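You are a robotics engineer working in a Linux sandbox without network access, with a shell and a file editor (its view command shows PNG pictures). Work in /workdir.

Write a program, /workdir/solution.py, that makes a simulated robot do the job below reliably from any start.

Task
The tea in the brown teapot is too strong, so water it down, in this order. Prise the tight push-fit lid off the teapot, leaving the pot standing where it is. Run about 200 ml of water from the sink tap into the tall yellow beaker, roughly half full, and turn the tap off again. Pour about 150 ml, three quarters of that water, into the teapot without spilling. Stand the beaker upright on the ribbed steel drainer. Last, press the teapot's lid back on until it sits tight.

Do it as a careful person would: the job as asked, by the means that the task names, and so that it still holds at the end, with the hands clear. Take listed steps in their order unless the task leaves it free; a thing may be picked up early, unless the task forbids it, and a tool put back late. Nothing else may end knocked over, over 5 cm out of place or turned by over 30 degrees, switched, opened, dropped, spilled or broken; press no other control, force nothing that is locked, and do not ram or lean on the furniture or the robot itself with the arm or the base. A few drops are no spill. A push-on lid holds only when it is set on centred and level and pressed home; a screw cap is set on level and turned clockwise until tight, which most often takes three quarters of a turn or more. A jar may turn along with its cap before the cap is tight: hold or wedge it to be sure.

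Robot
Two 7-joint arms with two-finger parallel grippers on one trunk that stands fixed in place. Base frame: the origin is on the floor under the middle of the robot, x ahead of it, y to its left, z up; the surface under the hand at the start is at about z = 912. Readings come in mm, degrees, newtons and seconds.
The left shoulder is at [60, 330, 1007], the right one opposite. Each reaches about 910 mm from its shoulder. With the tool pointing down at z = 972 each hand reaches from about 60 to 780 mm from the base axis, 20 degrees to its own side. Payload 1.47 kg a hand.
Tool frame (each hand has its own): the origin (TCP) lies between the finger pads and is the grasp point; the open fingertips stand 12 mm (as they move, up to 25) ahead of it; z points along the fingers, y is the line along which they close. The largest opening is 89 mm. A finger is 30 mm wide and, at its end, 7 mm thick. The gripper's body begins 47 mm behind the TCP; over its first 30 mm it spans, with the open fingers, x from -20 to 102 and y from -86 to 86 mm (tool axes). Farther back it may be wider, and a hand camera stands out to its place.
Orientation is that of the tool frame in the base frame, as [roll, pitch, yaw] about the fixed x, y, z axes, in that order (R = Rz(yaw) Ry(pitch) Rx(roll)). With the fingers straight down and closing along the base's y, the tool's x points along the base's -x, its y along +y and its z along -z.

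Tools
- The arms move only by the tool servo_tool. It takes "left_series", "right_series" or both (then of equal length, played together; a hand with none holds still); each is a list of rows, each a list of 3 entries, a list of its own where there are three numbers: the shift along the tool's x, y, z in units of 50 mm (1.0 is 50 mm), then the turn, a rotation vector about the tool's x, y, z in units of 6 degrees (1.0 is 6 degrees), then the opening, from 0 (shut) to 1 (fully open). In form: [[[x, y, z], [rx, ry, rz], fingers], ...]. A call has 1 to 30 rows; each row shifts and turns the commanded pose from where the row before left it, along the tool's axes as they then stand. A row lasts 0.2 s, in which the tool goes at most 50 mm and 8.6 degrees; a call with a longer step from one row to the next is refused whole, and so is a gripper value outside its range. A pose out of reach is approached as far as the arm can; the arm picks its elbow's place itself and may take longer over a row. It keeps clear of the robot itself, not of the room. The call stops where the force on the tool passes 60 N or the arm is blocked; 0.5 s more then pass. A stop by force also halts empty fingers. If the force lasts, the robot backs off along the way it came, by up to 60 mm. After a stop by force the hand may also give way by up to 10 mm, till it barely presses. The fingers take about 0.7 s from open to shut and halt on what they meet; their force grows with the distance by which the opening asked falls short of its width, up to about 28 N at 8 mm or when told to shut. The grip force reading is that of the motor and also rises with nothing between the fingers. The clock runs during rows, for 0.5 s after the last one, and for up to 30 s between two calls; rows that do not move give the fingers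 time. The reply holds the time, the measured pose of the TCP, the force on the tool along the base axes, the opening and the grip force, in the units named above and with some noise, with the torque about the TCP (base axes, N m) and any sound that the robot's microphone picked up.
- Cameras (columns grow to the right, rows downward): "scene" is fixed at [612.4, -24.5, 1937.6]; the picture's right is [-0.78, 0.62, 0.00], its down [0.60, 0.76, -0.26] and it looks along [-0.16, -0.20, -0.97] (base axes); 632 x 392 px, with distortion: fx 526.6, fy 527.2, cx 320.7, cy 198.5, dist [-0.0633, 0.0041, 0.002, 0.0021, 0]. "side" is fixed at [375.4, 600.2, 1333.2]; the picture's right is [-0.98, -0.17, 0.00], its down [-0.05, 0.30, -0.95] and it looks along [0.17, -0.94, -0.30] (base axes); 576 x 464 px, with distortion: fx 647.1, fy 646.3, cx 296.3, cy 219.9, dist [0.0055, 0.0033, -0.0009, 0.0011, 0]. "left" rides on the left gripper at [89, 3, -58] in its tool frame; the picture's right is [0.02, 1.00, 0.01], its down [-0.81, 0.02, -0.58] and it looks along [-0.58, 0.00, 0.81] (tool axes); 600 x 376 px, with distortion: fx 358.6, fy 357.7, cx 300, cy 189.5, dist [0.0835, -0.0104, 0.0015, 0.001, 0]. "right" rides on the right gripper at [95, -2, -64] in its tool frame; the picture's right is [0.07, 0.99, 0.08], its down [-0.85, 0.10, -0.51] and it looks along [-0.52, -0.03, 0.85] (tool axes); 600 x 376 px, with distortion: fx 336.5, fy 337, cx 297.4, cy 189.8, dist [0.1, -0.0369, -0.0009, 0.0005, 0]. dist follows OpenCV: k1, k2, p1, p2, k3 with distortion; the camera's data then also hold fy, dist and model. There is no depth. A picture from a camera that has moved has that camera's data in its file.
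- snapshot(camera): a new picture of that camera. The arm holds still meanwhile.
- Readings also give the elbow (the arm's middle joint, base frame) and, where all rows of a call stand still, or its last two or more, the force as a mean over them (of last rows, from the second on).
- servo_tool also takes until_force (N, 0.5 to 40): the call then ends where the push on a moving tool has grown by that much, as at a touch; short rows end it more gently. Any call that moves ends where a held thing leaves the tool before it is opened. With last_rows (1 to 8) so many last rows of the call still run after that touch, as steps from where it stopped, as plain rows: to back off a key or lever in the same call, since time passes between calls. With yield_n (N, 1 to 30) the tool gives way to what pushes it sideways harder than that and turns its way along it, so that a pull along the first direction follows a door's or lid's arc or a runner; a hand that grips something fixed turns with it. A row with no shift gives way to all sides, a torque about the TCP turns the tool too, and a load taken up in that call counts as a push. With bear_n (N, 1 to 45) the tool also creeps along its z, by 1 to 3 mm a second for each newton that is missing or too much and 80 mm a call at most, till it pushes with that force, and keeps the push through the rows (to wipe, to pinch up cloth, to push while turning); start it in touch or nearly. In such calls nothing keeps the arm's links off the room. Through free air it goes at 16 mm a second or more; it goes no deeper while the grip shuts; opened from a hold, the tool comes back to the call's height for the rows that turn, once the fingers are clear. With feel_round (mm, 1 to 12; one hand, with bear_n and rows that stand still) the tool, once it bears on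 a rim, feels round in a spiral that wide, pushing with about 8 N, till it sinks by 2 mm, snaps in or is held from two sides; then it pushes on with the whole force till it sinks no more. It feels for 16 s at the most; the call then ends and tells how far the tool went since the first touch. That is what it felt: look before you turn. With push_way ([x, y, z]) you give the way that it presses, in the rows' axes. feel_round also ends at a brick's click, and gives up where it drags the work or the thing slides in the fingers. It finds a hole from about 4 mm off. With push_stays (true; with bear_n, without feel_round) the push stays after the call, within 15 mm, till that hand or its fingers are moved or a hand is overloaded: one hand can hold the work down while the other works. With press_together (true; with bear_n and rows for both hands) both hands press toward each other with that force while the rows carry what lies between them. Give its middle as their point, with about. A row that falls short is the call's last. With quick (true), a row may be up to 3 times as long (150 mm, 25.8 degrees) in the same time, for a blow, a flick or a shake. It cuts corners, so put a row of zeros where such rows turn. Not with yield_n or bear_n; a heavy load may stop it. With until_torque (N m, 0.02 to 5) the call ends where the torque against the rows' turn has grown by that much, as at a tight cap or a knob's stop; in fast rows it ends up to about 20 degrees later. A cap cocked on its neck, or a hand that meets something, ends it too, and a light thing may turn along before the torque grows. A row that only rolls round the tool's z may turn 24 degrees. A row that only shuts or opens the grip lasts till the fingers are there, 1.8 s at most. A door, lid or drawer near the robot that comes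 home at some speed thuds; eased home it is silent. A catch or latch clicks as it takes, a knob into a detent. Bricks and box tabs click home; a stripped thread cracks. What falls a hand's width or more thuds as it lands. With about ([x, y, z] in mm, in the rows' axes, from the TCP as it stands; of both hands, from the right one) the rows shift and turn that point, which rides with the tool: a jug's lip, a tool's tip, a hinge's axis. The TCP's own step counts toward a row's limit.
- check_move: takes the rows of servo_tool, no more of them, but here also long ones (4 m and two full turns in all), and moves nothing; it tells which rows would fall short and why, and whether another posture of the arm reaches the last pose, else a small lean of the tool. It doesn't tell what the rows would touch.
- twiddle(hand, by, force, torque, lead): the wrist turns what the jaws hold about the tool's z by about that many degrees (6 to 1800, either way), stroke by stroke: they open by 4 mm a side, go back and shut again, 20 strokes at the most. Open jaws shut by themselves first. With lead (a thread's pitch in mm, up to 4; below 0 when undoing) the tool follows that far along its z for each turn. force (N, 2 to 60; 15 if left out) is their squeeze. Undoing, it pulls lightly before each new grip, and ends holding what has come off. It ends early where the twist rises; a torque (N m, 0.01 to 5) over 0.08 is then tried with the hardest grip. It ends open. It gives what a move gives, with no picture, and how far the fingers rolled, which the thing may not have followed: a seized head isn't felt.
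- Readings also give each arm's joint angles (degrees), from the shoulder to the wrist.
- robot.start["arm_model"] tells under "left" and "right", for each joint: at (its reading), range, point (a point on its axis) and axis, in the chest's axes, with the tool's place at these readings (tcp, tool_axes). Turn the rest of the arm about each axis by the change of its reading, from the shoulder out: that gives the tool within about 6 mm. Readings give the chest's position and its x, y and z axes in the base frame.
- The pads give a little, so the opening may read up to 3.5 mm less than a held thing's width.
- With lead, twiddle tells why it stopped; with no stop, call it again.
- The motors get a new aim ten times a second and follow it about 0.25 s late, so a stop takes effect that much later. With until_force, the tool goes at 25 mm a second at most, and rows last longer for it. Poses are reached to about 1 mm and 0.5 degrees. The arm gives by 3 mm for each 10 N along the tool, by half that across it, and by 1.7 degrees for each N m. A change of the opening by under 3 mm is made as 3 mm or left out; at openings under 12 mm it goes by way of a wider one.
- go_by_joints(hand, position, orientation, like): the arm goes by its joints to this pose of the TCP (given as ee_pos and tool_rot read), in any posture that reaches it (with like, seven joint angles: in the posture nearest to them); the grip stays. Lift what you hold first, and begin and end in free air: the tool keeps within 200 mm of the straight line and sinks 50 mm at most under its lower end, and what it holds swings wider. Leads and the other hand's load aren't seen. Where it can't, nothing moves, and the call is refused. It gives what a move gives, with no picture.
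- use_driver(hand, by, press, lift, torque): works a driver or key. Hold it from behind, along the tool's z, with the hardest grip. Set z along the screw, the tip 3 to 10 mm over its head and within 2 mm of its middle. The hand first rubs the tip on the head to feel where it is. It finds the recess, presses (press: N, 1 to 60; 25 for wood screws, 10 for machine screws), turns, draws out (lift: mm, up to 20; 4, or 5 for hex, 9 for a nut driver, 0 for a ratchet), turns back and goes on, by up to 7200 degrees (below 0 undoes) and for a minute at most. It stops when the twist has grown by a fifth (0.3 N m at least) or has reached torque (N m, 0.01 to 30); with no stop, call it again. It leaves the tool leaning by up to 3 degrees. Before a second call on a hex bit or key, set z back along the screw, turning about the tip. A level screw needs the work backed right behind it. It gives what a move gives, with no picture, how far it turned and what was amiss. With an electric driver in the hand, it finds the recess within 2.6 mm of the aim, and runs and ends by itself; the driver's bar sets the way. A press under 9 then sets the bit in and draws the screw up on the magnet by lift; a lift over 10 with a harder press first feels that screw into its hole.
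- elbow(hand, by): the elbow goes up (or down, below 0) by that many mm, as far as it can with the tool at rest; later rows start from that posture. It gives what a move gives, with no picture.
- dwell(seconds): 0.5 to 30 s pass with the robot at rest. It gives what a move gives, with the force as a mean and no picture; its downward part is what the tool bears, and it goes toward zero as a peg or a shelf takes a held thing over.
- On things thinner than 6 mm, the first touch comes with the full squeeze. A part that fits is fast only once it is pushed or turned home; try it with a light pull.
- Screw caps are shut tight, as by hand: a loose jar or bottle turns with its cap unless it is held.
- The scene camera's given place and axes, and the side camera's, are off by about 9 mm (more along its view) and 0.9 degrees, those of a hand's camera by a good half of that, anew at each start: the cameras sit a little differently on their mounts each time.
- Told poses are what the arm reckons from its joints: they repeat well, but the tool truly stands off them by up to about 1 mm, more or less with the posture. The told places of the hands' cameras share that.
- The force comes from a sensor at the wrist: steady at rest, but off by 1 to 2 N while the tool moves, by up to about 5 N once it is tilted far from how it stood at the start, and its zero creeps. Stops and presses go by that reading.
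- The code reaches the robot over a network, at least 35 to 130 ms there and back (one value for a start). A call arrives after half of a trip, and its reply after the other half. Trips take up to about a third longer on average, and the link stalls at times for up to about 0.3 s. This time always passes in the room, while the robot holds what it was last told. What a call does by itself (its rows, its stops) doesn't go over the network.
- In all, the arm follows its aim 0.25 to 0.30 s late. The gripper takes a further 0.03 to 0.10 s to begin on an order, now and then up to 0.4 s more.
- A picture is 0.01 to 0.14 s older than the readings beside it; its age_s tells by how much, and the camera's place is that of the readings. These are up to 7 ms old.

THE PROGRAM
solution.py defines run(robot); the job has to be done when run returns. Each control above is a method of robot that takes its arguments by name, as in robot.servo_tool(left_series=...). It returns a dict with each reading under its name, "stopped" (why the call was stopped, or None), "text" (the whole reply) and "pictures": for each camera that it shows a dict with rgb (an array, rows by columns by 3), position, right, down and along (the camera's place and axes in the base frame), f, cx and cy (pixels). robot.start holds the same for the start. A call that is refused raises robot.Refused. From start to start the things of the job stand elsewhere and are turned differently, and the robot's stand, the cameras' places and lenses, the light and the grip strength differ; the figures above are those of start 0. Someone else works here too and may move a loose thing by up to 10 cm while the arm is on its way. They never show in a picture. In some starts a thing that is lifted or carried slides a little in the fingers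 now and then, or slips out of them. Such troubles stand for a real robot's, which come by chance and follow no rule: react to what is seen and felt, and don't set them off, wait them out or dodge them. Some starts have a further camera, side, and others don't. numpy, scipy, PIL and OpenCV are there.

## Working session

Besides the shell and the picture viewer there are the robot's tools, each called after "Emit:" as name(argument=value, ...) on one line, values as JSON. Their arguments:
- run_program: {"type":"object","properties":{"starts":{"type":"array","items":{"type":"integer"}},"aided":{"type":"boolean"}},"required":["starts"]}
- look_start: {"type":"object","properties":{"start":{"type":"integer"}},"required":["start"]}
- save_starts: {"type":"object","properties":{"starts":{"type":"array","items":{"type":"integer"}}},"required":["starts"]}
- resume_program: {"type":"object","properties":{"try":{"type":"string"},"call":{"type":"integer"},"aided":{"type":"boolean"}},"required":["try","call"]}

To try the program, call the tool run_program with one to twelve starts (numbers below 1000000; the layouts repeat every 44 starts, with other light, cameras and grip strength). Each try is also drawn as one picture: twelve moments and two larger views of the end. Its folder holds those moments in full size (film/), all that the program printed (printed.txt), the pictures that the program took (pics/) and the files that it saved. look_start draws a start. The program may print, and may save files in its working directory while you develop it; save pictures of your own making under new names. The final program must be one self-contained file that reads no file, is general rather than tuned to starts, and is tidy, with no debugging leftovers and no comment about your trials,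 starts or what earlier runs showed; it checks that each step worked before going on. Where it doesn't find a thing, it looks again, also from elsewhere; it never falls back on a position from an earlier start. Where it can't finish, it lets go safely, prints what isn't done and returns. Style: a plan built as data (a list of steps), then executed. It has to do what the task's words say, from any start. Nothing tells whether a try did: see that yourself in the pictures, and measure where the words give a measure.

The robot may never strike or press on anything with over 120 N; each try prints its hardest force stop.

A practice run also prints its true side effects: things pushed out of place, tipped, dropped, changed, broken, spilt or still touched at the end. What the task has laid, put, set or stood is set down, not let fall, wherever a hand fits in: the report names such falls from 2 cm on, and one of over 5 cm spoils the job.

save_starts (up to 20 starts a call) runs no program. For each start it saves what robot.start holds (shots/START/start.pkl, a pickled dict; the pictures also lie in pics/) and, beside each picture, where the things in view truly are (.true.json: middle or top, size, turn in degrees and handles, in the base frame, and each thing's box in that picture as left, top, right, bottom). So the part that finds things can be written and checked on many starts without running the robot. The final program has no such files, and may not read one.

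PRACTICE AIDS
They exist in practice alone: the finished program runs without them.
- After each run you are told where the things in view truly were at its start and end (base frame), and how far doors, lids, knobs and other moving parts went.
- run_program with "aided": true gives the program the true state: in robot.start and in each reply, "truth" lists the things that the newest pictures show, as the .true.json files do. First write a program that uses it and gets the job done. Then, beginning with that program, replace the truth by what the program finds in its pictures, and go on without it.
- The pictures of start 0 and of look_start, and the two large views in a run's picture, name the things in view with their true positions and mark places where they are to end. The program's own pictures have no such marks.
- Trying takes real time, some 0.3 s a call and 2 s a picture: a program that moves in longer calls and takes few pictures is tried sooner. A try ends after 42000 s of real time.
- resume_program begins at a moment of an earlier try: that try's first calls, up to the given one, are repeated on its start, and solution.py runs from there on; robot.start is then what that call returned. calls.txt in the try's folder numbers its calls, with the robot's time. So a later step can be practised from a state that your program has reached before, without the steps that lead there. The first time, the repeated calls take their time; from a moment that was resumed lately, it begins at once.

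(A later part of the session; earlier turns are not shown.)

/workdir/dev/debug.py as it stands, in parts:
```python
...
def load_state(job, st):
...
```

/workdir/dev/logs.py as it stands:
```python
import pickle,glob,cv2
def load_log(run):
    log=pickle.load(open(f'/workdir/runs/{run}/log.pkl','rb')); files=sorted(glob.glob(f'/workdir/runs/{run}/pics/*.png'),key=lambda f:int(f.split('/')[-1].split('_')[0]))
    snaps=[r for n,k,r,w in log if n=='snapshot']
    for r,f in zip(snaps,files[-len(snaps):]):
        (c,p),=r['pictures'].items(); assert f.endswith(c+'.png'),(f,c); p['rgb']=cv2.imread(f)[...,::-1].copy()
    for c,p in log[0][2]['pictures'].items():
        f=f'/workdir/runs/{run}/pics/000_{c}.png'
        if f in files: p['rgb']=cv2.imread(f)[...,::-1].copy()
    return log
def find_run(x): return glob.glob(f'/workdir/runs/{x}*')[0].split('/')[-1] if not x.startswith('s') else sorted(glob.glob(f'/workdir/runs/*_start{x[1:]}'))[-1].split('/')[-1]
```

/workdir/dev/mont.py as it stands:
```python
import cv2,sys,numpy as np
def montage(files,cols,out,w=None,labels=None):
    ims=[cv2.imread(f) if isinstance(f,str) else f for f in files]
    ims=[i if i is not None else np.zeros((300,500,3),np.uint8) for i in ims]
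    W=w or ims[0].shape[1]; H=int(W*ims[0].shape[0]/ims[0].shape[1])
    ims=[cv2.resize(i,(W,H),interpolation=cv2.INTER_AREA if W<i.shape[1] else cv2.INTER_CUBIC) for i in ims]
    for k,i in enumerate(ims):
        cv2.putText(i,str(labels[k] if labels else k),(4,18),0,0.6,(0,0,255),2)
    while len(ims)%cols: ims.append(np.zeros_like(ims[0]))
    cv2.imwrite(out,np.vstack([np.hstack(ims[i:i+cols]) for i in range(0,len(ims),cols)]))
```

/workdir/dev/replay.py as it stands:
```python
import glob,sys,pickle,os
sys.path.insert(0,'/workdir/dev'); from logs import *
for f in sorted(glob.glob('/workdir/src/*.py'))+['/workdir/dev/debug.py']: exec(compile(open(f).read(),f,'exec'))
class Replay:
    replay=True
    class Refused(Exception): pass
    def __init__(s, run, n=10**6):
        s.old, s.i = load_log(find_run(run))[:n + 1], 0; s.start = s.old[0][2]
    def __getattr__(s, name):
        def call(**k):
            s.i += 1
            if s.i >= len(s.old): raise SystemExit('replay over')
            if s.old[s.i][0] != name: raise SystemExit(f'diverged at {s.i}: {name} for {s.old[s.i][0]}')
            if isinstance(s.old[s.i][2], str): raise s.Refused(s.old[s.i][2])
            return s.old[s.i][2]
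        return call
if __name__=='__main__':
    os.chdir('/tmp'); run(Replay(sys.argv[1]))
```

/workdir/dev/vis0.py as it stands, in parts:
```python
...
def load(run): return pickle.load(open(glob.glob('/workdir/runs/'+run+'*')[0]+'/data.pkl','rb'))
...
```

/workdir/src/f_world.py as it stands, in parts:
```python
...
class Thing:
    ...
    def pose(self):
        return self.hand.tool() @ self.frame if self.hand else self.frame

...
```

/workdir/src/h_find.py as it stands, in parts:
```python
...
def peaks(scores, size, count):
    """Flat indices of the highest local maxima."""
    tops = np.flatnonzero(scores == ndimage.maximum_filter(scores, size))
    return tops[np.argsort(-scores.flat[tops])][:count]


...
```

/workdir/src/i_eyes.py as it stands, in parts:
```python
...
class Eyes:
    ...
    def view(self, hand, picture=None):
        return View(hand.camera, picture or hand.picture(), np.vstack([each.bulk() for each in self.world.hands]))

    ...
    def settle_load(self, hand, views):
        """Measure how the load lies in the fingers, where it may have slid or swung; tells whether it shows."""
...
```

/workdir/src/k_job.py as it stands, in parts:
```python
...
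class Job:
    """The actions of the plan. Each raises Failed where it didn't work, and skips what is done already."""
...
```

```bash
cd /workdir && cat src/h_find.py src/i_eyes.py src/j_strokes.py
```

```text
# ---------------------------------------------------------------- finding things in pictures

def peaks(scores, size, count):
    """Flat indices of the highest local maxima."""
    tops = np.flatnonzero(scores == ndimage.maximum_filter(scores, size))
    return tops[np.argsort(-scores.flat[tops])][:count]


def edge_votes(views, tubes, frames):
    """How well the pictures' edges follow the tubes' outlines, for each of the tubes' frames."""
    middle = np.linalg.inv(frames[len(frames) // 2])
    votes = np.zeros(len(frames))
    for view in views:
        eye = carry(middle, view.eye())
        points, along = (np.vstack(part) for part in zip(*(tube_outline(tube, eye) for tube in tubes)))
        here, there = (view.pixels(local @ frames[:, :3, :3].transpose(0, 2, 1) + frames[:, None, :3, 3])
                       for local in (points, points + along))
        run = unit(there - here)
        right, down = (view.sample(slope * view.open, here) for slope in view.slopes)
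        edge = np.abs(right * run[..., 1] - down * run[..., 0])
        clutter = np.abs(right * run[..., 0] + down * run[..., 1])
        votes += (np.tanh(edge / 0.08) - np.tanh(clutter / 0.08)).mean(axis=1)
    return votes


def placements(frame, xs=(0,), ys=(0,), yaws=(0,)):
    grid = np.array(list(itertools.product(xs, ys, yaws)), float)
    changes = np.tile(np.eye(4), (len(grid), 1, 1))
    changes[:, :2, 3], changes[:, :3, :3] = grid[:, :2], turn(grid[:, 2:] * UP)
    return frame @ changes


def span(half, step):
    return np.arange(-half, half + step / 2, step)


def best_placement(views, tubes, frame, **ranges):
    frames = placements(frame, **ranges)
    votes = edge_votes(views, tubes, frames)
    return frames[votes.argmax()], votes.max()


def seam(x0, x1, y0, y1):
    return beads([(x0, y0, 1, 0.8), (x1, y1, 1, 0.8)], 30)


LENGTHWISE_SEAMS = ([seam(x, x, -300, -15) for x in RIBS_X] + [seam(x, x, 90, 430) for x in BOWL[:2]]
                    + [seam(x, x, -300, 450) for x in (-450, -496)])
CROSSWISE_SEAMS = [seam(-380, -80, y, y) for y in (20, *BOWL[2:], 514)] + [ball_ring(24, 0, 4, 30) + [*DRAIN, 0]]
TAP_BODY = [beads(tube, 4) for tube in (TAP_COLUMN, TAP_RISER, LEVER_HUB, LEVER_ROD)]


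def find_sink(views, top):
    """The sink's frame from its ribs, rims and tap, and by how much it beats the next best."""
    xs, yaws = span(220, 3), span(15, 1)
    frames = placements(pose([800, 0, top]), xs=xs, yaws=yaws)
    votes = edge_votes(views, LENGTHWISE_SEAMS, frames).reshape(len(xs), len(yaws))
    whole = LENGTHWISE_SEAMS + CROSSWISE_SEAMS + TAP_BODY
    found = []
    for frame in frames[peaks(votes, (15, 31), 5)]:
        frame, _ = best_placement(views, whole, frame, ys=span(300, 3))
        found.append(best_placement(views, whole, frame, xs=span(4, 2), ys=span(4, 2), yaws=span(0.8, 0.4)))
    found.sort(key=lambda pair: -pair[1])
    return found[0][0], found[0][1] / max(found[1][1], 1e-6)


def fit_tap(views, sink):
    """The sink's frame, set exactly on the tap."""
    for shifts in (span(34, 2), span(3, 0.5)):
        sink, _ = best_placement(views, TAP_BODY, sink, xs=shifts, ys=shifts)
    return sink


def fit_neck(views, sink):
    """The frame of the tap's swivelling neck. Chrome shows lengthwise streaks that end at its outline."""
    frames = placements(sink, yaws=140 + span(50, 0.5))
    votes = sum(weight * edge_votes(views, [beads(TAP_NECK, 4) * [1, 1, 1, width]], frames)
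                for width, weight in ((0.2, 1), (0.6, 1), (1, 2), (1.4, -1), (1.8, -1)))
    return frames[ndimage.gaussian_filter1d(votes, 1.5).argmax()]


def colour_spots(thing, views, centre, half):
    """The places round the centre where the thing would cover most of its own colour."""
    xs, ys = span(half[0], 7), span(half[1], 7)
    frames = placements(pose(centre), xs, ys)
    heights = np.linspace(*thing.profile[[0, -1], 1], 5)[1:]
    body = lathe(zip(0.9 * np.interp(heights, *thing.profile.T[::-1]), heights), 10)
    votes = sum(view.sample((2 * view.colours[thing.colour] - 1) * view.open,
                            view.pixels(frames[:, None, :3, 3] + body)).mean(axis=1) for view in views)
    votes = ndimage.gaussian_filter(votes.reshape(len(xs), len(ys)), 1)
    return [frames[index] for index in peaks(votes, 11, 3) if votes.flat[index] > 0.05]


@dataclass
class Fit:
    """An outline laid on the pictures: its frame, the edge points found and how firmly they fix it."""
    frame: np.ndarray
    points: np.ndarray
    firmness: np.ndarray
    share: float

    def good(self):
        return len(self.points) >= 20 and self.share > 0.42


def fit_outline(thing, views, frame, about, doubt, reaches=(14, 8, 4, 2, 2)):
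    """Shift and turn a thing in the frame `about`, within the doubt, onto its edges in the views."""
    relative, doubt, change = np.linalg.inv(about) @ frame, np.array(doubt) + 1e-3, np.zeros(6)
    for within in reaches:
        nearby = [nudged(about, change + step) for step in 0.1 * np.eye(7, 6, -1)]
        frame = nearby[0] @ relative
        firmness, pull, hits, in_sight = np.diag(doubt ** -2), -change / doubt ** 2, [], 0
        for view in views:
            scale = view.focal[0] / length(carry(frame, thing.profile[-1, 1] * UP) - view.eye())
            for colour, points, normals, blur in thing.outlines(frame, view.eye()):
                noise, search = 0.5 + (0.15 + blur) * scale, round(max((within + blur) * scale, 3))
                pixels, across, sighted, found = view.edges(colour, points, normals, search)
                local = carry(np.linalg.inv(nearby[0]), points[found])
                moved = view.pixels(np.array([carry(near, local) for near in nearby]))
                miss, *others = np.sum((moved - pixels[found]) * across[found], axis=-1)
                rates = (others - miss) / 0.1
                weights = 0.25 / (noise ** 2 + (2 * miss / within) ** 2)
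                firmness += (rates * weights) @ rates.T
                pull -= rates @ (weights * miss)
                hits.append(points[found][np.abs(miss) < 2.5 * noise])
                in_sight += sighted.sum()
        change += np.linalg.solve(firmness, pull)
    hits = np.vstack(hits)
    return Fit(nudged(about, change) @ relative, hits, firmness, len(hits) / max(in_sight, 1))


def water_in(view, beaker, expected):
    """The water in the beaker, from where the yellow of its inner wall turns pale; None if nowhere."""
    wall = carry(beaker, lathe([(beaker_bore(height), height) for height in (BEAKER_FLOOR, BEAKER_HEIGHT)], 120))
    low, high = wall.reshape(2, -1, 3)
    levels = np.arange(low[:, 2].min(), high[:, 2].min() + 3, 0.25)
    parts = (levels[:, None] - low[:, 2]) / np.maximum(high[:, 2] - low[:, 2], 1)
    points = low + parts[..., None] * (high - low)
    local, eye = (carry(np.linalg.inv(beaker), place) for place in (points, view.eye()))
    at_rim = eye + (local - eye) * (eye[2] - BEAKER_HEIGHT) / np.maximum(eye[2] - local[..., 2:], 1)
    pixels = view.pixels(points)
    seen = (parts > 0.03) & (parts < 0.95) & (length(at_rim[..., :2]) < BEAKER_RADIUS - 4)
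    seen &= view.sample(view.open, pixels) > 0.9
    paleness = view.sample(view.paleness, pixels)
    both = seen[:-12] & seen[12:]
    drops = np.sum(np.clip(paleness[:-12] - paleness[12:], -0.15, 0.15) * both, axis=1) / (both.sum(axis=1) + 6)
    volumes = 0.008 * np.searchsorted(np.sort(carry(beaker, BEAKER_CELLS)[:, 2]), levels[6:-6])
    drops = ndimage.gaussian_filter1d(drops, 3) * (np.abs(volumes - expected) < 50)
    return volumes[drops.argmax()] if drops.max() > 0.025 else None


# ---------------------------------------------------------------- keeping track of things

@dataclass
class Sighting:
    """Where a camera saw a point of a standing thing. Sightings at one stand share a number."""
    thing: Thing
    view: View
    offset: np.ndarray
    seen_at: np.ndarray
    weight: np.ndarray
    stand: int = 0


class Eyes:
    """Keeps the things' places, the drainer's height and the cameras' mounts true to the pictures."""

    def __init__(self, world):
        self.world, self.sightings, self.stands = world, [], np.zeros((0, 2))
        self.told_top = world.top

    def view(self, hand, picture=None):
        return View(hand.camera, picture or hand.picture(), np.vstack([each.bulk() for each in self.world.hands]))

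    def watch(self, hand, target, azimuths, elevations, distances, through=()):
        """Take a picture of the target from one of these sides, the earlier ones preferred."""
        hand.back_out()
        if not hand.load:
            hand.grip(FULL_OPENING)
        blockers = np.vstack([self.world.balls(through), self.world.other(hand).bulk()])
        squint = np.degrees(np.arcsin(-hand.lens[0, 2]))
        strokes = []
        for choice in itertools.product(*map(enumerate, (azimuths, elevations, distances))):
            ranks, (azimuth, elevation, distance) = zip(*choice)
            axes = aim(azimuth, elevation - squint)
            eye = target - distance * axes @ hand.lens[:3, 2]
            hidden = np.max(np.linspace(45, 0, 12) - ball_gaps(np.linspace(target, eye, 12), blockers), initial=0)
            strokes.append(Stroke([pose(eye - axes @ hand.lens[:3, 3], axes)],
                                  np.dot(ranks, [0.3, 0.8, 0.4]) + hidden / 8))
        reach(self.world, hand, strokes)
        return self.view(hand)

    def unhidden(self, view, thing, frame):
        """The view without what lies before the thing or would blend with it."""
        others = [other for other in self.world.things if other is not thing]
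        balls = np.vstack([view.robot_balls, self.world.balls([thing.name])])
        nearer = length(balls[:, :3] - view.eye()) < length(carry(frame, thing.profile[-1, 1] * UP) - view.eye()) + 15
        return view.behind(np.vstack([balls[nearer]] + [other.bulk() for other in others if other.colour == thing.colour]))

    def search(self, thing, views):
        """Look for a standing thing all over the drainer."""
        centre = carry(self.world.sink, [np.mean(FREE_DRAINER[:2]), np.mean(FREE_DRAINER[2:]), 0])
        clear = [self.unhidden(view, thing, pose(centre)) for view in views]
        was = thing.frame
        for thing.frame in colour_spots(thing, clear, centre, (280, 250)):
            if any([self.sight(thing, view) for view in views]):
                return True
        thing.frame = was
        return False

    def locate(self, thing, view):
        """The best fit for a standing thing round where it was."""
        was = pose([*thing.foot()[:2], self.world.top])
        guesses = [was, *colour_spots(thing, [self.unhidden(view, thing, was)], was[:3, 3], (125, 125))]
        return max((fit_outline(thing, [self.unhidden(view, thing, guess)], guess, guess, [30, 30, 12, 0, 0, 0])
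                    for guess in guesses), key=lambda fit: len(fit.points) * fit.share)

    def sight(self, thing, view):
        """Take a standing thing's place from the view; tells whether the view shows it."""
        fit = self.locate(thing, view)
        if not fit.good():
            return False
        point = fit.points.mean(axis=0)
        axes, ray = view.frame()[:3, :3], point - view.eye()
        slanting = thing is self.world.pot and thing.covered and -unit(ray)[2] < 0.98
        doubt = (np.linalg.inv(fit.firmness[:3, :3]) + np.outer(ray, ray) * (0.015 if slanting else 0.007) ** 2
                 + np.eye(3) * ((1.5 if slanting else 0.4) ** 2 + (0.001 * length(ray)) ** 2))
        weight = np.linalg.cholesky(np.linalg.inv(doubt)).T @ axes
        self.record(Sighting(thing, view, point - fit.frame[:3, 3], ray @ axes, weight), fit.frame[:2, 3])
        return True

    def record(self, sighting, place):
        """Add a sighting at the thing's last stand, or at a new one where it doesn't agree with that."""
        earlier = [old.stand for old in self.sightings if old.thing is sighting.thing]
        before = self.adjusted().cost if earlier else 0.0
        self.sightings.append(sighting)
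        if earlier and not sighting.thing.handled:
            sighting.stand = earlier[-1]
            solution = self.adjusted()
            if solution.cost < before + 12 or length(place - self.stands[sighting.stand]) < 0.02 * length(sighting.seen_at):
                return self.adopt(solution.x, sighting)
        sighting.stand, self.stands = len(self.stands), np.vstack([self.stands, place])
        return self.adopt(self.adjusted().x, sighting)

    def adjusted(self):
        """The mounts, the drainer's height and the stands that agree best with all sightings."""
        told, offsets, seen_at, weights, stands, cameras = (np.array(column) for column in zip(*(
            (each.view.told, each.offset, each.seen_at, each.weight, each.stand, HANDS.index(each.view.camera.name))
            for each in self.sightings)))

        def misses(values):
            mounts, top, places = values[:12].reshape(2, 6), values[12], values[13:].reshape(-1, 2)
            frames = told @ np.array([nudged(np.eye(4), mount) for mount in mounts])[cameras]
            points = np.column_stack([places[stands], np.full(len(stands), top)]) + offsets
            local = np.einsum("ni,nij->nj", points - frames[:, :3, 3], frames[:, :3, :3])
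            return np.r_[np.einsum("nij,nj->ni", weights, local - seen_at).ravel(),
                         (mounts / MOUNT_DOUBT).ravel(), (top - self.told_top) / 12]

        start = np.r_[self.world.left.camera.mount, self.world.right.camera.mount, self.world.top, self.stands.ravel()]
        return least_squares(misses, start, loss="soft_l1", f_scale=3)

    def adopt(self, values, sighting):
        world, thing = self.world, sighting.thing
        world.left.camera.mount, world.right.camera.mount = values[:12].reshape(2, 6)
        world.top = world.sink[2, 3] = world.neck[2, 3] = values[12]
        self.stands = values[13:].reshape(-1, 2)
        thing.frame = pose([*self.stands[sighting.stand], world.top])
        thing.handled = thing.fallen = False
        if thing is world.pot:
            thing.frame = self.pot_turned(thing.frame, [old.view for old in self.sightings if old.stand == sighting.stand])
            if thing.covered:
                world.lid.frame = pose(thing.foot() + LID_SEAT_HEIGHT * UP)

    @staticmethod
    def pot_turned(frame, views):
        frames = placements(frame, yaws=span(180, 2))
        points = POT_ARMS[:, :3] @ frames[:, :3, :3].transpose(0, 2, 1) + frame[:3, 3]
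        votes = sum(view.sample(view.colours["brown"] - 0.5, view.pixels(points)).sum(axis=1) for view in views)
        return frames[ndimage.gaussian_filter1d(votes, 1.5, mode="wrap").argmax()]

    def unmoved(self, thing, view, within):
        """Whether the view shows the thing where it was thought to be."""
        was = thing.foot().copy()
        return self.sight(thing, view) and length(thing.foot() - was) < within

    def check_others(self, view):
        """Raise Moved if the view shows a standing thing well away from its place."""
        world = self.world
        for thing in world.things:
            if not thing.hand and not (thing is world.lid and world.pot.covered):
                fit = self.locate(thing, view)
                aside = np.cross(fit.frame[:3, 3] - thing.foot(), unit(thing.foot() - view.eye()))
                if fit.good() and length(aside) > 12 and not self.unmoved(thing, view, 15):
                    raise Moved(f"the {thing.name} is not where it was")

    def mouth_is_open(self, view):
        """Whether the pot's mouth looks much darker than the glaze round it."""
        view, shades = view.behind(view.robot_balls), []
        for profile in ([(20, POT_HEIGHT), (33, POT_HEIGHT)], [(50, 115), (56, 107)]):
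            pixels = view.pixels(carry(self.world.pot.frame, lathe(profile)))
            shades.append(view.sample(view.rgb[..., 0], pixels)[view.sample(view.open, pixels) > 0.9])
        if min(map(len, shades)) < 6:
            raise Failed("the teapot's mouth is out of sight")
        return np.percentile(shades[0], 70) < 0.7 * np.median(shades[1])

    def settle_load(self, hand, views):
        """Measure how the load lies in the fingers, where it may have slid or swung; tells whether it shows."""
        thing, tool = hand.load, hand.tool()
        grip = tool @ pose([0, 0, KNOB_DEPTH if thing is self.world.lid else 0])
        clear = [self.unhidden(view, thing, thing.pose()) for view in views]
        square = tool @ between_fingers(thing.frame)
        fits = [fit_outline(thing, clear, square, grip, [5, 0.7, 5, 0.7, 3, 0.7], (6, 4, 3, 2, 2)),
                fit_outline(thing, clear, square, grip, [12, 0.7, 12, 0.7, 8, 0.7], (20, 14, 10, 6, 4, 3, 2, 2))]
        fit = max(fits, key=lambda fit: round(len(fit.points) / 5))
        if thing is self.world.lid:
            rolled = fit_outline(thing, clear, thing.pose(), grip, [5, 2, 5, 10, 10, 10], (14, 10, 6, 4, 3, 2, 2))
            fit = rolled if len(rolled.points) > 1.3 * len(fit.points) else fit
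        if fit.good():
            thing.frame = np.linalg.inv(tool) @ fit.frame
        return fit.good()


# ---------------------------------------------------------------- the ways of doing each thing

KNOB_DEPTH, KNOB_OPENING, LID_LEANS = 16.5, 48.0, (0, 12, 24, 36, 48)
BEAKER_GRASP_HEIGHT, CARRY_HEIGHT = 78.0, 150.0
LEVER_OPENING = 36.0


def raised(frame, by):
    return shifted(frame, by * UP)


def backed(frame, by):
    return frame @ pose([0, 0, -by])


def bearing(hand, place):
    return azimuth_of(place - hand.arm.shoulder)


def lean_of(frame):
    return np.degrees(np.arccos(np.clip(frame[2, 2], -1, 1)))


def standing(hand, foot, azimuth):
    """The tool's pose that has its load upright on this foot, with the tool along the azimuth."""
    inverse = np.linalg.inv(hand.load.frame)
    return pose(foot, turn(UP * (azimuth - 90 - azimuth_of(inverse[:3, 1])))) @ inverse


def knob_grasp(foot, azimuth, lean):
    axes = aim(azimuth, 90 - lean)
    return pose(foot + KNOB_HEIGHT * UP - axes @ [-min(0.4 * lean, 9), 0, KNOB_DEPTH], axes)


def knob_strokes(hand, foot, leans):
    """Down onto the knob of a lid with this foot, for leans with their costs. The note is (azimuth, lean)."""
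    strokes = []
    for lean, swerve in itertools.product(leans, span(120, 30)):
        note = (bearing(hand, foot) + swerve, lean)
        grasp = knob_grasp(foot, *note)
        strokes.append(Stroke([raised(grasp, 110), raised(grasp, 8)], leans[lean] + abs(swerve) / 90, note))
    return strokes


def side_grasp(foot, azimuth, pitch):
    return pose(foot + BEAKER_GRASP_HEIGHT * UP, aim(azimuth, pitch))


def side_strokes(foot):
    """Down behind a beaker with this foot, round it and up. The note is (azimuth, pitch)."""
    strokes = []
    for pitch, azimuth in itertools.product((15, 21), span(75, 15) - 45):
        grasp = side_grasp(foot, azimuth, pitch)
        frames = [raised(backed(grasp, 70), 110), backed(grasp, 70), grasp, raised(grasp, CARRY_HEIGHT)]
        strokes.append(Stroke(frames, (pitch - 15) / 4 + abs(azimuth + 50) / 90, (azimuth, pitch)))
    return strokes


def rim_grasp(foot, azimuth, lean):
    return pose(foot + (BEAKER_HEIGHT - 14) * UP, aim(azimuth, 90 - lean))


def rim_strokes(hand, foot):
    """Down over the rim of a beaker with this foot. The note is (azimuth, lean)."""
    strokes = []
    for lean, swerve in itertools.product((0, 15, 30), span(120, 20)):
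        note = (bearing(hand, foot) + swerve, lean)
        grasp = rim_grasp(foot, *note)
        strokes.append(Stroke([raised(grasp, CARRY_HEIGHT), grasp], lean / 15 + abs(swerve) / 90, note))
    return strokes


def filling_strokes(world):
    """Over the bowl, down into it and under the spout, with the stream clear of the hand's camera."""
    hand, outlet = world.left, carry(world.neck, OUTLET)
    strokes = []
    for swerve in span(30, 10):
        azimuth = azimuth_of(world.sink[:3, 0]) - 35 + swerve
        eye = carry(standing(hand, np.zeros(3), azimuth), hand.lens[:3, 3])
        ahead = np.clip(42 + eye @ heading(azimuth), 4, 18)
        under = standing(hand, outlet - ahead * heading(azimuth) - (eye[2] + 30) * UP, azimuth)
        before = shifted(under, -75 * heading(azimuth))
        above = raised(before, world.top + CARRY_HEIGHT + BEAKER_GRASP_HEIGHT - before[2, 3])
        strokes.append(Stroke([above, before, under], abs(swerve) / 30))
    return strokes


def lever_turned(world, frame, angle):
    return turned(frame, carry(world.sink, LEVER_PIVOT), -angle * world.sink[:3, 1])


def lever_grasp(world, azimuth, pitch):
    return backed(pose(carry(world.sink, LEVER_HANDLE), aim(azimuth_of(world.sink[:3, 0]) + azimuth, pitch)), 8)


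def lever_strokes(world):
    """Onto the tap's lever and along its swing. The note is (azimuth, pitch).

    From the side the pads drive a stiff lever by their faces, where from the front it would slip.
    """
    strokes = []
    for note in itertools.product(range(0, 70, 6), (20, 30, 38, 44)):
        grasp = lever_grasp(world, *note)
        frames = [raised(backed(grasp, 90), 40), backed(grasp, 60), grasp, lever_turned(world, grasp, 11)]
        strokes.append(Stroke(frames, ((note[0] - 70) / 15) ** 2 + abs(note[1] - 30) / 30, note))
    return strokes


@dataclass
class Pour:
    """A way to tip the beaker over the pot: the tool's azimuth, the water's, and the lip's height."""
    world: World
    azimuth: float
    way: float
    height: float

    def tool(self, tilt):
        toward = heading(self.way)
        lip = (self.world.pot.foot() - np.interp(tilt, [0, 50, 85], [30, 7, 5]) * toward
               + (POT_HEIGHT + np.interp(tilt, [0, 55, 85], [CARRY_HEIGHT + 5, self.height, 20])) * UP)
        upright = standing(self.world.left, lip - BEAKER_RADIUS * toward - BEAKER_HEIGHT * UP, self.azimuth)
        return turned(upright, lip, tilt * np.cross(UP, toward))

    def frames(self, start, end):
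        return [self.tool(tilt) for tilt in np.linspace(start, end, int(abs(end - start) / 6) + 2)]


def pouring_strokes(world):
    strokes = []
    for azimuth, aside, height in itertools.product(span(60, 15) - 45, (-105, -85, -65, -45, 45, 65, 85, 105), (44, 56, 84)):
        pour = Pour(world, azimuth, azimuth + aside, height)
        strokes.append(Stroke(pour.frames(0, 86), (height - 44) / 12 + ((abs(aside) - 85) / 25) ** 2, pour))
    return strokes
```

```bash
cd /workdir && cat dev/debug.py | head -80; cat dev/ed.py; cat dev/mockall.sh; ls runs | tail -14; nproc
```

```text
# ---- development harness (not part of the final program)
import pickle, sys, traceback, time
np.set_printoptions(precision=1, suppress=True, linewidth=200)
class Recorder:
    def __init__(s, robot):
        s.robot, s.start, s.Refused = robot, robot.start, robot.Refused
        s.log = [('start', {}, robot.start, [])]; s.truth = {t['name']: t for t in robot.start.get('truth') or []}; s.fresh = {}
    def __getattr__(s, name):
        def call(**k):
            who = [f.name for f in traceback.extract_stack() if f.name in Job.__dict__]
            try: rep = getattr(s.robot, name)(**k)
            except s.Refused as e:
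                s.log.append((name, k, str(e), who)); print('  #REFUSED', len(s.log) - 1, name, str(e)[:150], np.round(k.get('like', 0))); raise
            s.log.append((name, k, rep, who))
            if name == 'snapshot': s.fresh = {t['name']: t for t in rep.get('truth') or []}
            s.truth.update({t['name']: t for t in rep.get('truth') or []})
            h = k.get('hand') or ('left' if 'left_series' in k else 'right')
            if rep.get('stopped') or rep.get('heard'):
                print('  #', len(s.log) - 1, who[-1:], name, h, (rep.get('stopped') or '')[:110].replace('the force on the tool changed by as much as was asked; the commanded pose now', 'force'), rep.get('heard'), rep.get(h + '_contact_force'))
            if name == 'go_by_joints' and np.abs(np.array(rep[h + '_joint angles']) - k['like']).max() > 5:
                print('  #posture', len(s.log) - 1, np.array(k['like']), rep[h + '_joint angles'])
            return rep
        return call
def true_foot(rec, thing):
    t = rec.fresh.get({'teapot': 'teapot', 'lid': 'teapot lid', 'beaker': 'yellow beaker'}[thing.name])
    if not t or thing.frame is None: return None
    if thing.name == 'teapot': return thing.foot() - (np.array(t['centre']) + 2.3 * heading(t['yaw']) - 61 * UP), t.get('tilt')
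    return carry(thing.pose(), UP * (17 if thing.name == 'lid' else 62.5)) - t['centre'], t.get('tilt')
def instrument(rec):
    sight, settle, feel = Eyes.sight, Eyes.settle_load, Hand.feel
    def sight2(s, thing, view, *a, **k):
        ok = sight(s, thing, view, *a, **k); print('  .sight', len(rec.log) - 1, thing.name, view.camera.name, ok, thing.foot(), 'stand', s.sightings[-1].stand if ok else None, true_foot(rec, thing)); return ok
    def settle2(s, hand, views, *a, **k):
        r = settle(s, hand, views, *a, **k); t = hand.load; print('  .load', len(rec.log) - 1, t.name, len(views), r, t.frame[:3, 3], round(np.degrees(np.arctan2(t.frame[0, 2], t.frame[2, 2])), 1), 'lean', round(lean_of(t.pose()), 1), true_foot(rec, t)); return r
    def feel2(s, frames, *a, **k):
        q = s.joints()[None]
        for T in trace([s.tool(), *frames], 25, 5): q, _ = s.arm.approach(q, T[None], 4)
        r = feel(s, frames, *a, **k)
        if np.abs(q[0] - s.joints()).max() > 10 and not r: print('  #drift', len(rec.log) - 1, s.name, q[0], s.joints())
        return r
    gauge, reach1 = Job.gauge, Job.reach
    def gauge2(s, e):
        r = gauge(s, e); print('  .gauge', len(rec.log) - 1, s.link.readings['t'], 'exp %.0f' % e, r and round(r, 1), s.right.force()); return r
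    def reach2(s, hand, strokes, **k):
        r = reach1(s, hand, strokes, **k); n = r.note
        if n is not None: print('  .reach', len(rec.log) - 1, hand.name, np.hstack((n.azimuth, n.way - n.azimuth, n.height) if isinstance(n, Pour) else n if isinstance(n, tuple) else [n]).round())
        return r
    Job.gauge, Job.reach = gauge2, reach2
    Eyes.sight, Eyes.settle_load, Hand.feel = sight2, settle2, feel2
PACKS = {}
def pack(v):
    if id(v.picture) not in PACKS: PACKS[id(v.picture)] = v, (v.camera.name, dict(v.picture, rgb=cv2.imencode('.jpg', v.picture['rgb'], [1, 80])[1]), v.robot_balls)
    return PACKS[id(v.picture)][1]
def dump_state(job):
    w = job.world; plain = lambda o: {k: copy.deepcopy(v) for k, v in vars(o).items() if v is None or isinstance(v, (np.ndarray, float, int, np.number, np.bool_)) or k in ('way_out',)}
    return dict(job=plain(job), world=plain(w), eyes=plain(job.eyes), things=[(plain(t), t.hand and t.hand.name) for t in w.things], hands=[(plain(h), plain(h.camera)) for h in w.hands],
                sightings=[(w.things.index(s.thing), pack(s.view), plain(s)) for s in job.eyes.sightings], taps=[pack(v) for v in job.tap_views])
def load_state(job, st):
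    w = job.world; H = {h.name: h for h in w.hands}
    vars(job).update(st['job']); vars(w).update(st['world']); vars(job.eyes).update(st['eyes'])
    for h, (a, b) in zip(w.hands, st['hands']): vars(h).update(a); vars(h.camera).update(b)
    for t, (a, h) in zip(w.things, st['things']):
        vars(t).update(a)
        if h: t.hand = H[h]; H[h].load = t
    unpack = lambda p: View(H[p[0]].camera, dict(p[1], rgb=cv2.imdecode(p[1]['rgb'], 1)), p[2])
    job.eyes.sightings = [Sighting(w.things[i], unpack(v), **a) for i, v, a in st['sightings']]
    job.tap_views = [unpack(p).behind(p[2]) for p in st['taps']]
RESUME = None
_run = run
def run(robot):
    global REC, JOB
    REC = rec = Recorder(robot); instrument(rec); states = []
    if RESUME:
        import base64
        first, st = pickle.loads(base64.b64decode(RESUME)); init = Job.__init__
        def init2(s, r): init(s, r); load_state(s, st)
        Job.__init__ = init2; robot.start.setdefault('pictures', {})
    def wrap(i, f):
        def act(job):
            global JOB; JOB = job
def sub(f,a,b):
    f='/workdir/'+f; s=open(f).read(); assert s.count(a)==1,(f,s.count(a),a); open(f,'w').write(s.replace(a,b))
def between(f,a,b,new):
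    f='/workdir/'+f; s=open(f).read(); i=s.index(a); j=s.index(b,i+1) if b else len(s); open(f,'w').write(s[:i]+new+s[j:])
cd /workdir; A=${1:-0}; B=${2:-44}
(timeout 570 python dev/mock.py "range($A,$B,2)" > /tmp/m0.txt 2>&1 & timeout 570 python dev/mock.py "range($A+1,$B,2)" > /tmp/m1.txt 2>&1; wait); cat /tmp/m0.txt /tmp/m1.txt | awk '{print $2}' | sort | uniq -c; grep -v " ok " /tmp/m0.txt /tmp/m1.txt | head -8 | cut -c1-200
030_start9
031_start19
032_start16
032_start19
032_start20
032_start21
032_start23
032_start24
032_start25
032_start26
032_start27
032_start28
032_start29
032_start30
2
```

```bash
cd /workdir && grep -n -i -E "weigh|gauge|water" runs/032_start24/trace.txt | head -60
```

```text
1:== 0 survey 0.0 water 0
10:== 4 look_closer 10.2 water 0
14:== 16 prise_lid_off 28.5 water 0
21:== 31 lay_lid_down 48.3 water 0
26:== 35 prise_lid_off 52.2 water 0
27:== 35 lay_lid_down 52.2 water 0
33:== 44 pick_beaker_up 64.8 water 0
39:== 55 hold_under_tap 80.9 water 0
41:== 58 run_water 87.0 water 0
44:  .gauge 74 126.8 exp 74 None [ 1.  -2.3  1.1]
46:  .gauge 76 131.5 exp 104 None [ 0.9 -2.3  1.2]
48:  .gauge 78 136.1 exp 132 None [ 0.8 -2.4  1.2]
50:  .gauge 80 140.3 exp 153 None [ 0.6 -2.3  1.1]
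52:  .gauge 82 143.2 exp 170 None [ 0.7 -2.4  1.1]
54:  .gauge 84 145.2 exp 182 None [ 0.8 -2.2  1.1]
56:  .gauge 86 146.3 exp 189 None [ 0.8 -2.3  1.1]
58:  .gauge 93 152.8 exp 209 258.5 [-0.7  0.6  1.2]
60:  .gauge 96 165.0 exp 209 258.5 [-0.7  0.6  1.2]
61:== 97 check_level 167.1 water 258
62:== 97 pick_beaker_up 167.1 water 258
63:== 97 pour 167.1 water 258
73:  .gauge 117 199.7 exp 102 97.8 [-0.6  0.5  1. ]
75:  .gauge 122 208.8 exp 102 81.4 [-0.4  0.3  1. ]
76:== 123 stand_beaker 213.3 water 81
81:== 131 check_beaker 226.3 water 81
83:== 132 pick_lid_up 226.3 water 81
89:== 145 press_lid_on 245.5 water 81
96:== 157 clear_hands 260.8 water 81
```

```bash
cd /workdir && sed -n 80,120p dev/debug.py; ls runs/032_start24; cat > dev/fill.py <<'EOF'
import pickle, sys, glob, numpy as np
np.set_printoptions(precision=2, suppress=True, linewidth=200)
def folder(a):
    return sorted(glob.glob(f'/workdir/runs/*_start{a[1:]}'))[-1] if a[0]=='s' else glob.glob(f'/workdir/runs/{a}')[0]
f=folder(sys.argv[1]); 
p=[x for x in glob.glob(f+'/*.pkl')]; print(p)
EOF
python dev/fill.py s24; cat dev/calls.py
```

```text
            global JOB; JOB = job
            if RESUME and (i, f.__name__) != first and not states: return
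            states.append((len(rec.log) - 1, (i, f.__name__), f.__name__, dump_state(job))); print('==', len(rec.log) - 1, f.__name__, job.link.readings['t'], 'water %.0f' % job.world.water)
            return getattr(Job, f.__name__)(job)
        return act
    for i, step in enumerate(PLAN): PLAN[i] = replace(step, actions=[wrap(i, f) for f in step.actions])
    out = sys.stdout
    if getattr(robot, 'replay', False) is not True: sys.stdout = open('trace.txt', 'w', buffering=1)
    try: _run(rec)
    except Exception: traceback.print_exc(file=sys.stdout)
    finally:
        pickle.dump(states, open('states.pkl', 'wb'))
        if getattr(robot, 'replay', False) is not True: pickle.dump([(n, k, r if isinstance(r, str) else dict(r, pictures={c: dict(p, rgb=None) for c, p in (r.get('pictures') or {}).items()}), w) for n, k, r, w in rec.log], open('log.pkl', 'wb'))
calls.txt
film
film.png
log.pkl
pics
printed.txt
solution.py
states.pkl
trace.txt
['/workdir/runs/032_start24/log.pkl', '/workdir/runs/032_start24/states.pkl']
import sys,pickle;sys.path.insert(0,'/workdir/dev')
from logs import find_run
import numpy as np
np.set_printoptions(precision=1,suppress=True,linewidth=200)
log=pickle.load(open(f'/workdir/runs/{find_run(sys.argv[1])}/log.pkl','rb'))
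for i in eval(sys.argv[2]):
    if i>=len(log): break
    n,k,r,w=log[i]
    if isinstance(r,str): print(i,n,r); continue
    h=k.get('hand') or ('left' if 'left_series' in k else 'right'); T={t['name']:t for t in r.get('truth') or []}
    print(i,n[:5],h[0],r.get('t'),r.get(h+'_ee_pos'),r.get(h+'_contact_force'),r.get(h+'_grip_width'),r.get('heard') or '',(r.get('stopped') or '')[11:int(sys.argv[4]) if len(sys.argv)>4 else 17],*[(x,np.array(T[x]['centre']).astype(int).tolist(),T[x].get('tilt')) for x in sys.argv[3].split(',') if x in T])
```

```bash
cd /workdir && cat > dev/fill.py <<'EOF'
import sys,pickle;sys.path.insert(0,'/workdir/dev')
from logs import find_run
import numpy as np
np.set_printoptions(precision=1,suppress=True,linewidth=200)
log=pickle.load(open(f'/workdir/runs/{find_run(sys.argv[1])}/log.pkl','rb'))
for i,(n,k,r,w) in enumerate(log):
    if 'run_water' in w and not isinstance(r,str) and n!='snapshot':
        print(i,n[:5],w[-1],r['t'],r.get('left_mean force'),r['left_contact_force'],r['left_ft_torque'],r['right_ee_pos'],r['right_contact_force'],r.get('heard') or '')
EOF
python dev/fill.py s24
```

```text
59 servo face_lever 88.4 [-0.75, 0.7, 0.27] [-0.7, 0.7, 0.1] [0.02, 0.03, -0.03] [379.3, -339.5, 1310.9] [0.0, 0.1, 0.3] 
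60 servo reach 92.0 None [-0.6, 0.7, -0.2] [-0.01, 0.0, -0.03] [693.7, -93.9, 1137.8] [-0.9, 0.6, 1.1] 
61 servo face_lever 94.0 None [-1.0, 0.4, 0.0] [0.02, 0.01, 0.03] [718.9, -94.8, 1082.4] [-0.6, 0.4, 1.3] 
63 servo run_water 97.7 None [-0.9, 0.5, -0.2] [0.0, -0.01, 0.01] [770.0, -96.2, 1051.4] [-0.8, 0.6, 1.5] 
64 servo run_water 100.0 [-0.75, 0.55, -0.24] [-0.7, 0.5, -0.2] [0.0, 0.0, 0.0] [770.2, -96.3, 1051.4] [-1.2, -1.9, 1.0] 
65 dwell weigh 101.6 [-0.75, 0.58, -0.25] [-0.7, 0.6, -0.3] [-0.01, -0.01, -0.01] [770.3, -96.3, 1051.4] [-0.9, -2.0, 1.2] 
66 servo move_lever 102.5 None [-0.7, 0.3, 0.3] [0.06, 0.06, 0.01] [763.2, -96.2, 1050.7] [4.6, -1.5, 1.1] 
67 dwell weigh 104.6 [-0.59, 0.52, 0.25] [-0.6, 0.6, 0.2] [0.04, 0.07, -0.02] [763.1, -96.2, 1050.7] [2.9, -1.4, 1.2] 
68 dwell weigh 106.6 [-0.59, 0.5, 0.15] [-0.4, 0.6, 0.0] [0.03, 0.06, -0.04] [763.0, -96.2, 1050.7] [2.7, -1.6, 1.1] 
69 dwell weigh 108.7 [-0.6, 0.54, 0.05] [-0.6, 0.8, 0.0] [0.02, 0.06, -0.04] [762.9, -96.2, 1050.6] [2.2, -1.8, 1.2] 
70 dwell weigh 113.2 [-0.62, 0.54, -0.15] [-0.8, 0.6, -0.4] [0.03, 0.04, 0.0] [762.8, -96.2, 1050.6] [1.7, -2.1, 1.0] 
71 dwell weigh 117.7 [-0.61, 0.52, -0.39] [-0.7, 0.7, -0.6] [0.03, 0.06, -0.03] [762.7, -96.2, 1050.6] [1.3, -2.2, 1.2] 
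72 dwell weigh 122.3 [-0.61, 0.51, -0.63] [-0.8, 0.4, -0.7] [0.05, 0.06, 0.01] [762.7, -96.2, 1050.6] [1.1, -2.1, 1.0] 
73 dwell weigh 126.8 [-0.59, 0.46, -0.87] [-0.6, 0.5, -1.0] [0.05, 0.07, -0.01] [762.7, -96.2, 1050.6] [1.0, -2.3, 1.1] 
75 dwell weigh 131.5 [-0.61, 0.41, -1.16] [-0.5, 0.2, -1.4] [0.05, 0.06, 0.02] [762.7, -96.2, 1050.6] [0.9, -2.3, 1.2] 
77 dwell weigh 136.1 [-0.61, 0.4, -1.43] [-0.7, 0.3, -1.6] [0.04, 0.07, 0.01] [762.7, -96.2, 1050.6] [0.8, -2.4, 1.2] 
79 dwell weigh 140.3 [-0.63, 0.44, -1.65] [-0.7, 0.4, -1.7] [0.05, 0.08, 0.0] [762.7, -96.2, 1050.6] [0.6, -2.3, 1.1] 
81 dwell weigh 143.2 [-0.64, 0.47, -1.85] [-0.6, 0.4, -2.0] [0.03, 0.07, -0.01] [762.7, -96.2, 1050.6] [0.7, -2.4, 1.1] 
83 dwell weigh 145.2 [-0.63, 0.43, -2.0] [-0.7, 0.3, -2.1] [0.05, 0.07, 0.02] [762.7, -96.2, 1050.6] [0.8, -2.2, 1.1] 
85 dwell weigh 146.3 [-0.6, 0.4, -2.09] [-0.4, 0.1, -2.1] [0.06, 0.09, 0.01] [762.7, -96.2, 1050.6] [0.8, -2.3, 1.1] 
87 dwell follow_filling 147.5 [-0.6, 0.37, -2.21] [-0.6, 0.4, -2.4] [0.02, 0.05, 0.0] [762.7, -96.2, 1050.6] [0.9, -2.2, 1.1] 
88 servo move_lever 148.4 None [-0.4, 0.1, -2.1] [0.07, 0.1, 0.02] [770.4, -96.4, 1051.5] [-10.9, -4.0, 1.3] 
89 servo move_lever 149.2 None [-0.5, 0.3, -2.4] [0.03, 0.06, 0.0] [770.5, -96.4, 1051.6] [-20.5, -6.7, 1.6] 
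90 servo move_lever 150.0 None [-0.7, 0.4, -2.2] [0.06, 0.08, 0.0] [770.6, -96.5, 1051.7] [-0.7, -1.0, 1.1] 
91 servo turn_lever_home 151.3 [-0.62, 0.32, -2.21] [-0.6, 0.3, -2.2] [0.05, 0.07, 0.0] [770.7, -96.5, 1051.0] [-0.7, 0.5, 1.3] 
92 dwell weigh 152.8 [-0.61, 0.31, -2.18] [-0.8, 0.3, -2.1] [0.07, 0.09, 0.02] [770.7, -96.5, 1050.8] [-0.7, 0.6, 1.2] 
94 dwell level_stays 163.5 [-0.59, 0.3, -2.16] [-0.7, 0.2, -2.1] [0.07, 0.08, 0.02] [770.7, -96.5, 1050.8] [-0.7, 0.4, 1.4] 
95 dwell weigh 165.0 [-0.6, 0.27, -2.14] [-0.6, 0.3, -2.1] [0.07, 0.1, 0.01] [770.7, -96.5, 1050.8] [-0.7, 0.6, 1.2] 
97 servo shut_tap 167.1 None [-1.0, 0.2, -2.5] [0.03, 0.03, 0.05] [692.1, -93.5, 1135.6] [-0.4, 0.4, 1.2] 
```

```bash
cd /workdir && cat dev/t_load.py; cat dev/logs.py; cat dev/build.py; ls runs | tr '\n' ' '
```

```text
# re-run the lid-in-hand fits of recorded tries
import sys; sys.path.insert(0,'/workdir/dev')
from replay import *
from mont import *
import re as _re
ims,labs=[],[]
for r in sys.argv[1:]:
    r,_,only=r.partition(':')
    rp=Replay(r); job=Job(rp); sts=pickle.load(open(f'/workdir/runs/{find_run(r)}/states.pkl','rb'))
    for line in open(f'/workdir/runs/{find_run(r)}/trace.txt'):
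        m=_re.match(r'  .load (\d+) lid',line)
        if not m or only and m[1] not in only.split(','): continue
        i=int(m[1]); st=[s for s in sts if s[0]<i][-1]
        for t in job.world.things: t.hand=None
        job.left.load=job.right.load=None
        load_state(job,copy.deepcopy(st[3])); [job.link.readings.update(x[2]) for x in rp.old[:i+1] if not isinstance(x[2],str)]; rep=rp.old[i][2]; h=job.right
        t={t['name']:t for t in rep['truth']}.get('teapot lid'); lid=job.lid
        if not t: continue
        err=lambda:f"{carry(lid.pose(),17*UP)-t['centre']} {np.degrees(lid.pose()[:2,2])}"
        e0=err(); v=job.eyes.view(h,rep['pictures'][h.name]); ok=job.eyes.settle_load(h,[v])
        print(r,i,st[2][:5],ok,'true tilt',t.get('tilt'),'prior',e0,'fit',err())
        if only:
            im=cv2.resize(v.picture['rgb'][...,::-1],None,fx=2,fy=2); u=job.eyes.unhidden(v,lid,lid.pose()); _,P,N,_=lid.outlines(lid.pose(),v.eye())[0]
            px,ac,si,fo=u.edges('brown',P,N,5)
            for p,s_,f_ in zip(v.pixels(P),si,fo): cv2.circle(im,tuple((2*p+.5).astype(int)),2,(0,255,0) if f_ else (0,0,255) if s_ else (255,0,0),-1)
            c=(2*v.pixels(lid.foot())).astype(int); ims.append(im[max(c[1]-250,0):c[1]+250,max(c[0]-300,0):c[0]+300]); labs.append(f'{r}:{i}')
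if ims: montage(ims,3,'/tmp/a.png',520,labs)
import pickle,glob,cv2
def load_log(run):
    log=pickle.load(open(f'/workdir/runs/{run}/log.pkl','rb')); files=sorted(glob.glob(f'/workdir/runs/{run}/pics/*.png'),key=lambda f:int(f.split('/')[-1].split('_')[0]))
    snaps=[r for n,k,r,w in log if n=='snapshot']
    for r,f in zip(snaps,files[-len(snaps):]):
        (c,p),=r['pictures'].items(); assert f.endswith(c+'.png'),(f,c); p['rgb']=cv2.imread(f)[...,::-1].copy()
    for c,p in log[0][2]['pictures'].items():
        f=f'/workdir/runs/{run}/pics/000_{c}.png'
        if f in files: p['rgb']=cv2.imread(f)[...,::-1].copy()
    return log
def find_run(x): return glob.glob(f'/workdir/runs/{x}*')[0].split('/')[-1] if not x.startswith('s') else sorted(glob.glob(f'/workdir/runs/*_start{x[1:]}'))[-1].split('/')[-1]
import glob,sys,pickle,base64
src=''.join(open(f).read() for f in sorted(glob.glob('/workdir/src/*.py')))
for a in sys.argv[1:]:
    if ':' in a:
        run,name=a.split(':'); call,i,_,st=[x for x in pickle.load(open(f'/workdir/runs/{run}/states.pkl','rb')) if name in(x[2],str(x[0]))][0]
        src+='\nRESUME=%r\n'%base64.b64encode(pickle.dumps((i,st))); print('resume at call',call)
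    else: src+='\n\n'+open(f'/workdir/dev/{a}.py').read()
open('/workdir/solution.py','w').write(src)
004_start0 005_start0 006_start0 006_start2 007_start2 008_start2 009_start2 010_start2 011_start2 012_start2 013_start2 014_start0 015_start2 016_start2 017_start2 018_start2 019_start46 020_start46 021_start46 022_start46 023_start1 023_start17 023_start3 023_start36 023_start39 023_start5 024_start17 025_start17 026_start17 027_start17 028_start10 028_start11 028_start12 028_start13 028_start3 028_start36 028_start39 028_start4 028_start6 028_start7 028_start8 028_start9 029_start36 030_start11 030_start14 030_start15 030_start16 030_start18 030_start19 030_start20 030_start21 030_start22 030_start36 030_start8 030_start9 031_start19 032_start16 032_start19 032_start20 032_start21 032_start23 032_start24 032_start25 032_start26 032_start27 032_start28 032_start29 032_start30 
```

```bash
cd /workdir && cat dev/replay.py | head -30; cat > dev/t_gauge.py <<'EOF'
# strongest edges of the gauge in recorded tries, with no window
import sys; sys.path.insert(0,'/workdir/dev')
from replay import *
import inspect
src=open('/workdir/src/h_find.py').read(); src=src[src.index('def water_in'):]
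src=src[:src.index('    drops = ndimage')]+'    return volumes, ndimage.gaussian_filter1d(drops, 3)\n'
exec(src.replace('def water_in','def curve').replace(', expected)',')'))
for r in sys.argv[1:]:
    rp=Replay(r); job=Job(rp); sts=pickle.load(open(f'/workdir/runs/{find_run(r)}/states.pkl','rb')); out=[]
    for i,(n,k,rep,who) in enumerate(rp.old):
        if n!='snapshot' or k['camera']!='left' or not ({'gauge','hold_under_tap'}&set(who)): continue
        st=[s for s in sts if s[0]<i][-1]
        for t in job.world.things: t.hand=None
        job.left.load=job.right.load=None
        load_state(job,copy.deepcopy(st[3])); [job.link.readings.update(x[2]) for x in rp.old[:i+1] if not isinstance(x[2],str)]; h=job.left
        v=job.eyes.view(h,rep['pictures'][h.name]); ok=job.eyes.settle_load(h,[v])
        vol,d=curve(v,job.beaker.pose()); p=peaks(d,21,2)
        out.append(f"{who[0][0]}{vol[p[0]]:.0f}:{1000*d[p[0]]:.0f}/{1000*d[p[1]]:.0f}")
    print(r,' '.join(out))
EOF
python dev/t_gauge.py s24 s16 s19 s20 s21 s23 s25 s27 s28 s29 s30 s11 s14 s15 s18 s22 s36 s8 s9
```

```text
import glob,sys,pickle,os
sys.path.insert(0,'/workdir/dev'); from logs import *
for f in sorted(glob.glob('/workdir/src/*.py'))+['/workdir/dev/debug.py']: exec(compile(open(f).read(),f,'exec'))
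class Replay:
    replay=True
    class Refused(Exception): pass
    def __init__(s, run, n=10**6):
        s.old, s.i = load_log(find_run(run))[:n + 1], 0; s.start = s.old[0][2]
    def __getattr__(s, name):
        def call(**k):
            s.i += 1
            if s.i >= len(s.old): raise SystemExit('replay over')
            if s.old[s.i][0] != name: raise SystemExit(f'diverged at {s.i}: {name} for {s.old[s.i][0]}')
            if isinstance(s.old[s.i][2], str): raise s.Refused(s.old[s.i][2])
            return s.old[s.i][2]
        return call
if __name__=='__main__':
    os.chdir('/tmp'); run(Replay(sys.argv[1]))
s24 h35:4/1 r138:126/9 r164:120/10 r195:125/9 r218:128/10 r237:129/12 r248:110/9 r256:118/11 r267:128/10 r266:128/10 p98:123/9 p82:125/7
s16 h70:3/2 r94:112/7 r124:103/11 r152:114/5 r173:122/17 r184:114/10 r199:127/12 r199:127/12 p58:113/19
s19 h40:3/2 r36:115/16 r36:124/13 h36:124/15 r66:122/14 r79:117/12 r93:117/14 r107:125/16 r125:124/19 r142:125/14 r160:124/14 r172:125/13 r181:125/15 r188:123/17 r193:122/18 r199:126/17 r199:126/17 p59:128/16
s20 h37:1/1 r63:88/10 r80:115/5 r103:104/6 r123:120/8 r145:109/7 r162:126/7 r177:124/8 r184:126/10 r199:129/9 r199:129/8
s21 h37:2/1 r73:111/16 r102:119/14 r130:124/15 r158:129/17 r173:125/17 r182:129/15 r198:130/17 r198:130/16 p64:113/31 p44:107/14
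s23 h67:2/1 r65:110/14 r87:118/11 r114:111/13 r139:120/10 r159:125/10 r173:122/13 r186:124/10 r199:129/10 r199:129/11 p55:124/15
s25 h31:3/2 r77:117/14 r98:127/12 r122:114/12 r143:116/13 r163:128/15 r176:124/14 r187:120/13 r207:127/16 r207:127/15 p67:125/10 p49:127/8
s27 h78:0/0 r69:78/26 r104:64/32 r140:107/17 r161:122/8 r175:117/8 r188:119/10 r192:130/5 r192:130/6 p42:113/20
s28 h16:3/2 r31:115/21 r44:121/17 r71:106/12 r98:125/20 r129:116/12 r158:121/19 r178:127/17 r185:126/20 r205:132/22 r205:133/22 p70:110/26 p45:110/25
s29 h37:0/0 r74:95/15 r114:78/13 r149:115/9 r176:114/7 r187:114/9 r196:129/14 r196:129/12 p55:113/12
s30 h72:3/2 r101:105/14 r134:109/5 r158:114/7 r169:118/10 r185:101/14 r194:115/10 r197:122/11 r197:123/12 p52:115/16
s11 h41:2/1 r55:85/19 r87:112/15 r119:114/11 r147:118/9 r171:126/9 r182:126/10 r208:125/11 r208:125/11 p62:114/24
s14 h32:1/1 r84:120/9 r122:104/13 r154:122/13 r170:125/15 r183:124/10 r203:131/17 r202:131/18 p55:107/13
s15 h18:3/2 r125:116/8 r158:122/13 r168:119/13 r182:119/9 r199:128/11 r199:129/11 p52:122/6
s18 h40:1/0 r78:116/11 r108:124/7 r137:133/9 r162:124/11 r178:129/16 r187:130/8 r201:134/12 r201:134/12 p59:118/25
s22 h24:4/3 r66:116/7 r101:122/10 r133:126/18 r161:114/10 r176:120/12 r188:118/14 r204:128/12 r204:128/12 p57:119/25
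s36 h84:2/2 r77:74/19 r116:99/15 r145:118/12 r165:116/13 r181:126/15 r198:127/17 r198:128/16 p65:121/15 p42:124/26
s8 h55:1/1 r80:87/19 r114:116/12 r149:118/11 r169:119/12 r185:118/10 r199:123/14 r199:124/14 p54:125/22
s9 h62:0/0 r105:115/12 r142:122/11 r165:128/12 r179:119/13 r188:128/10 r202:130/12 r202:130/11 p61:113/17
```

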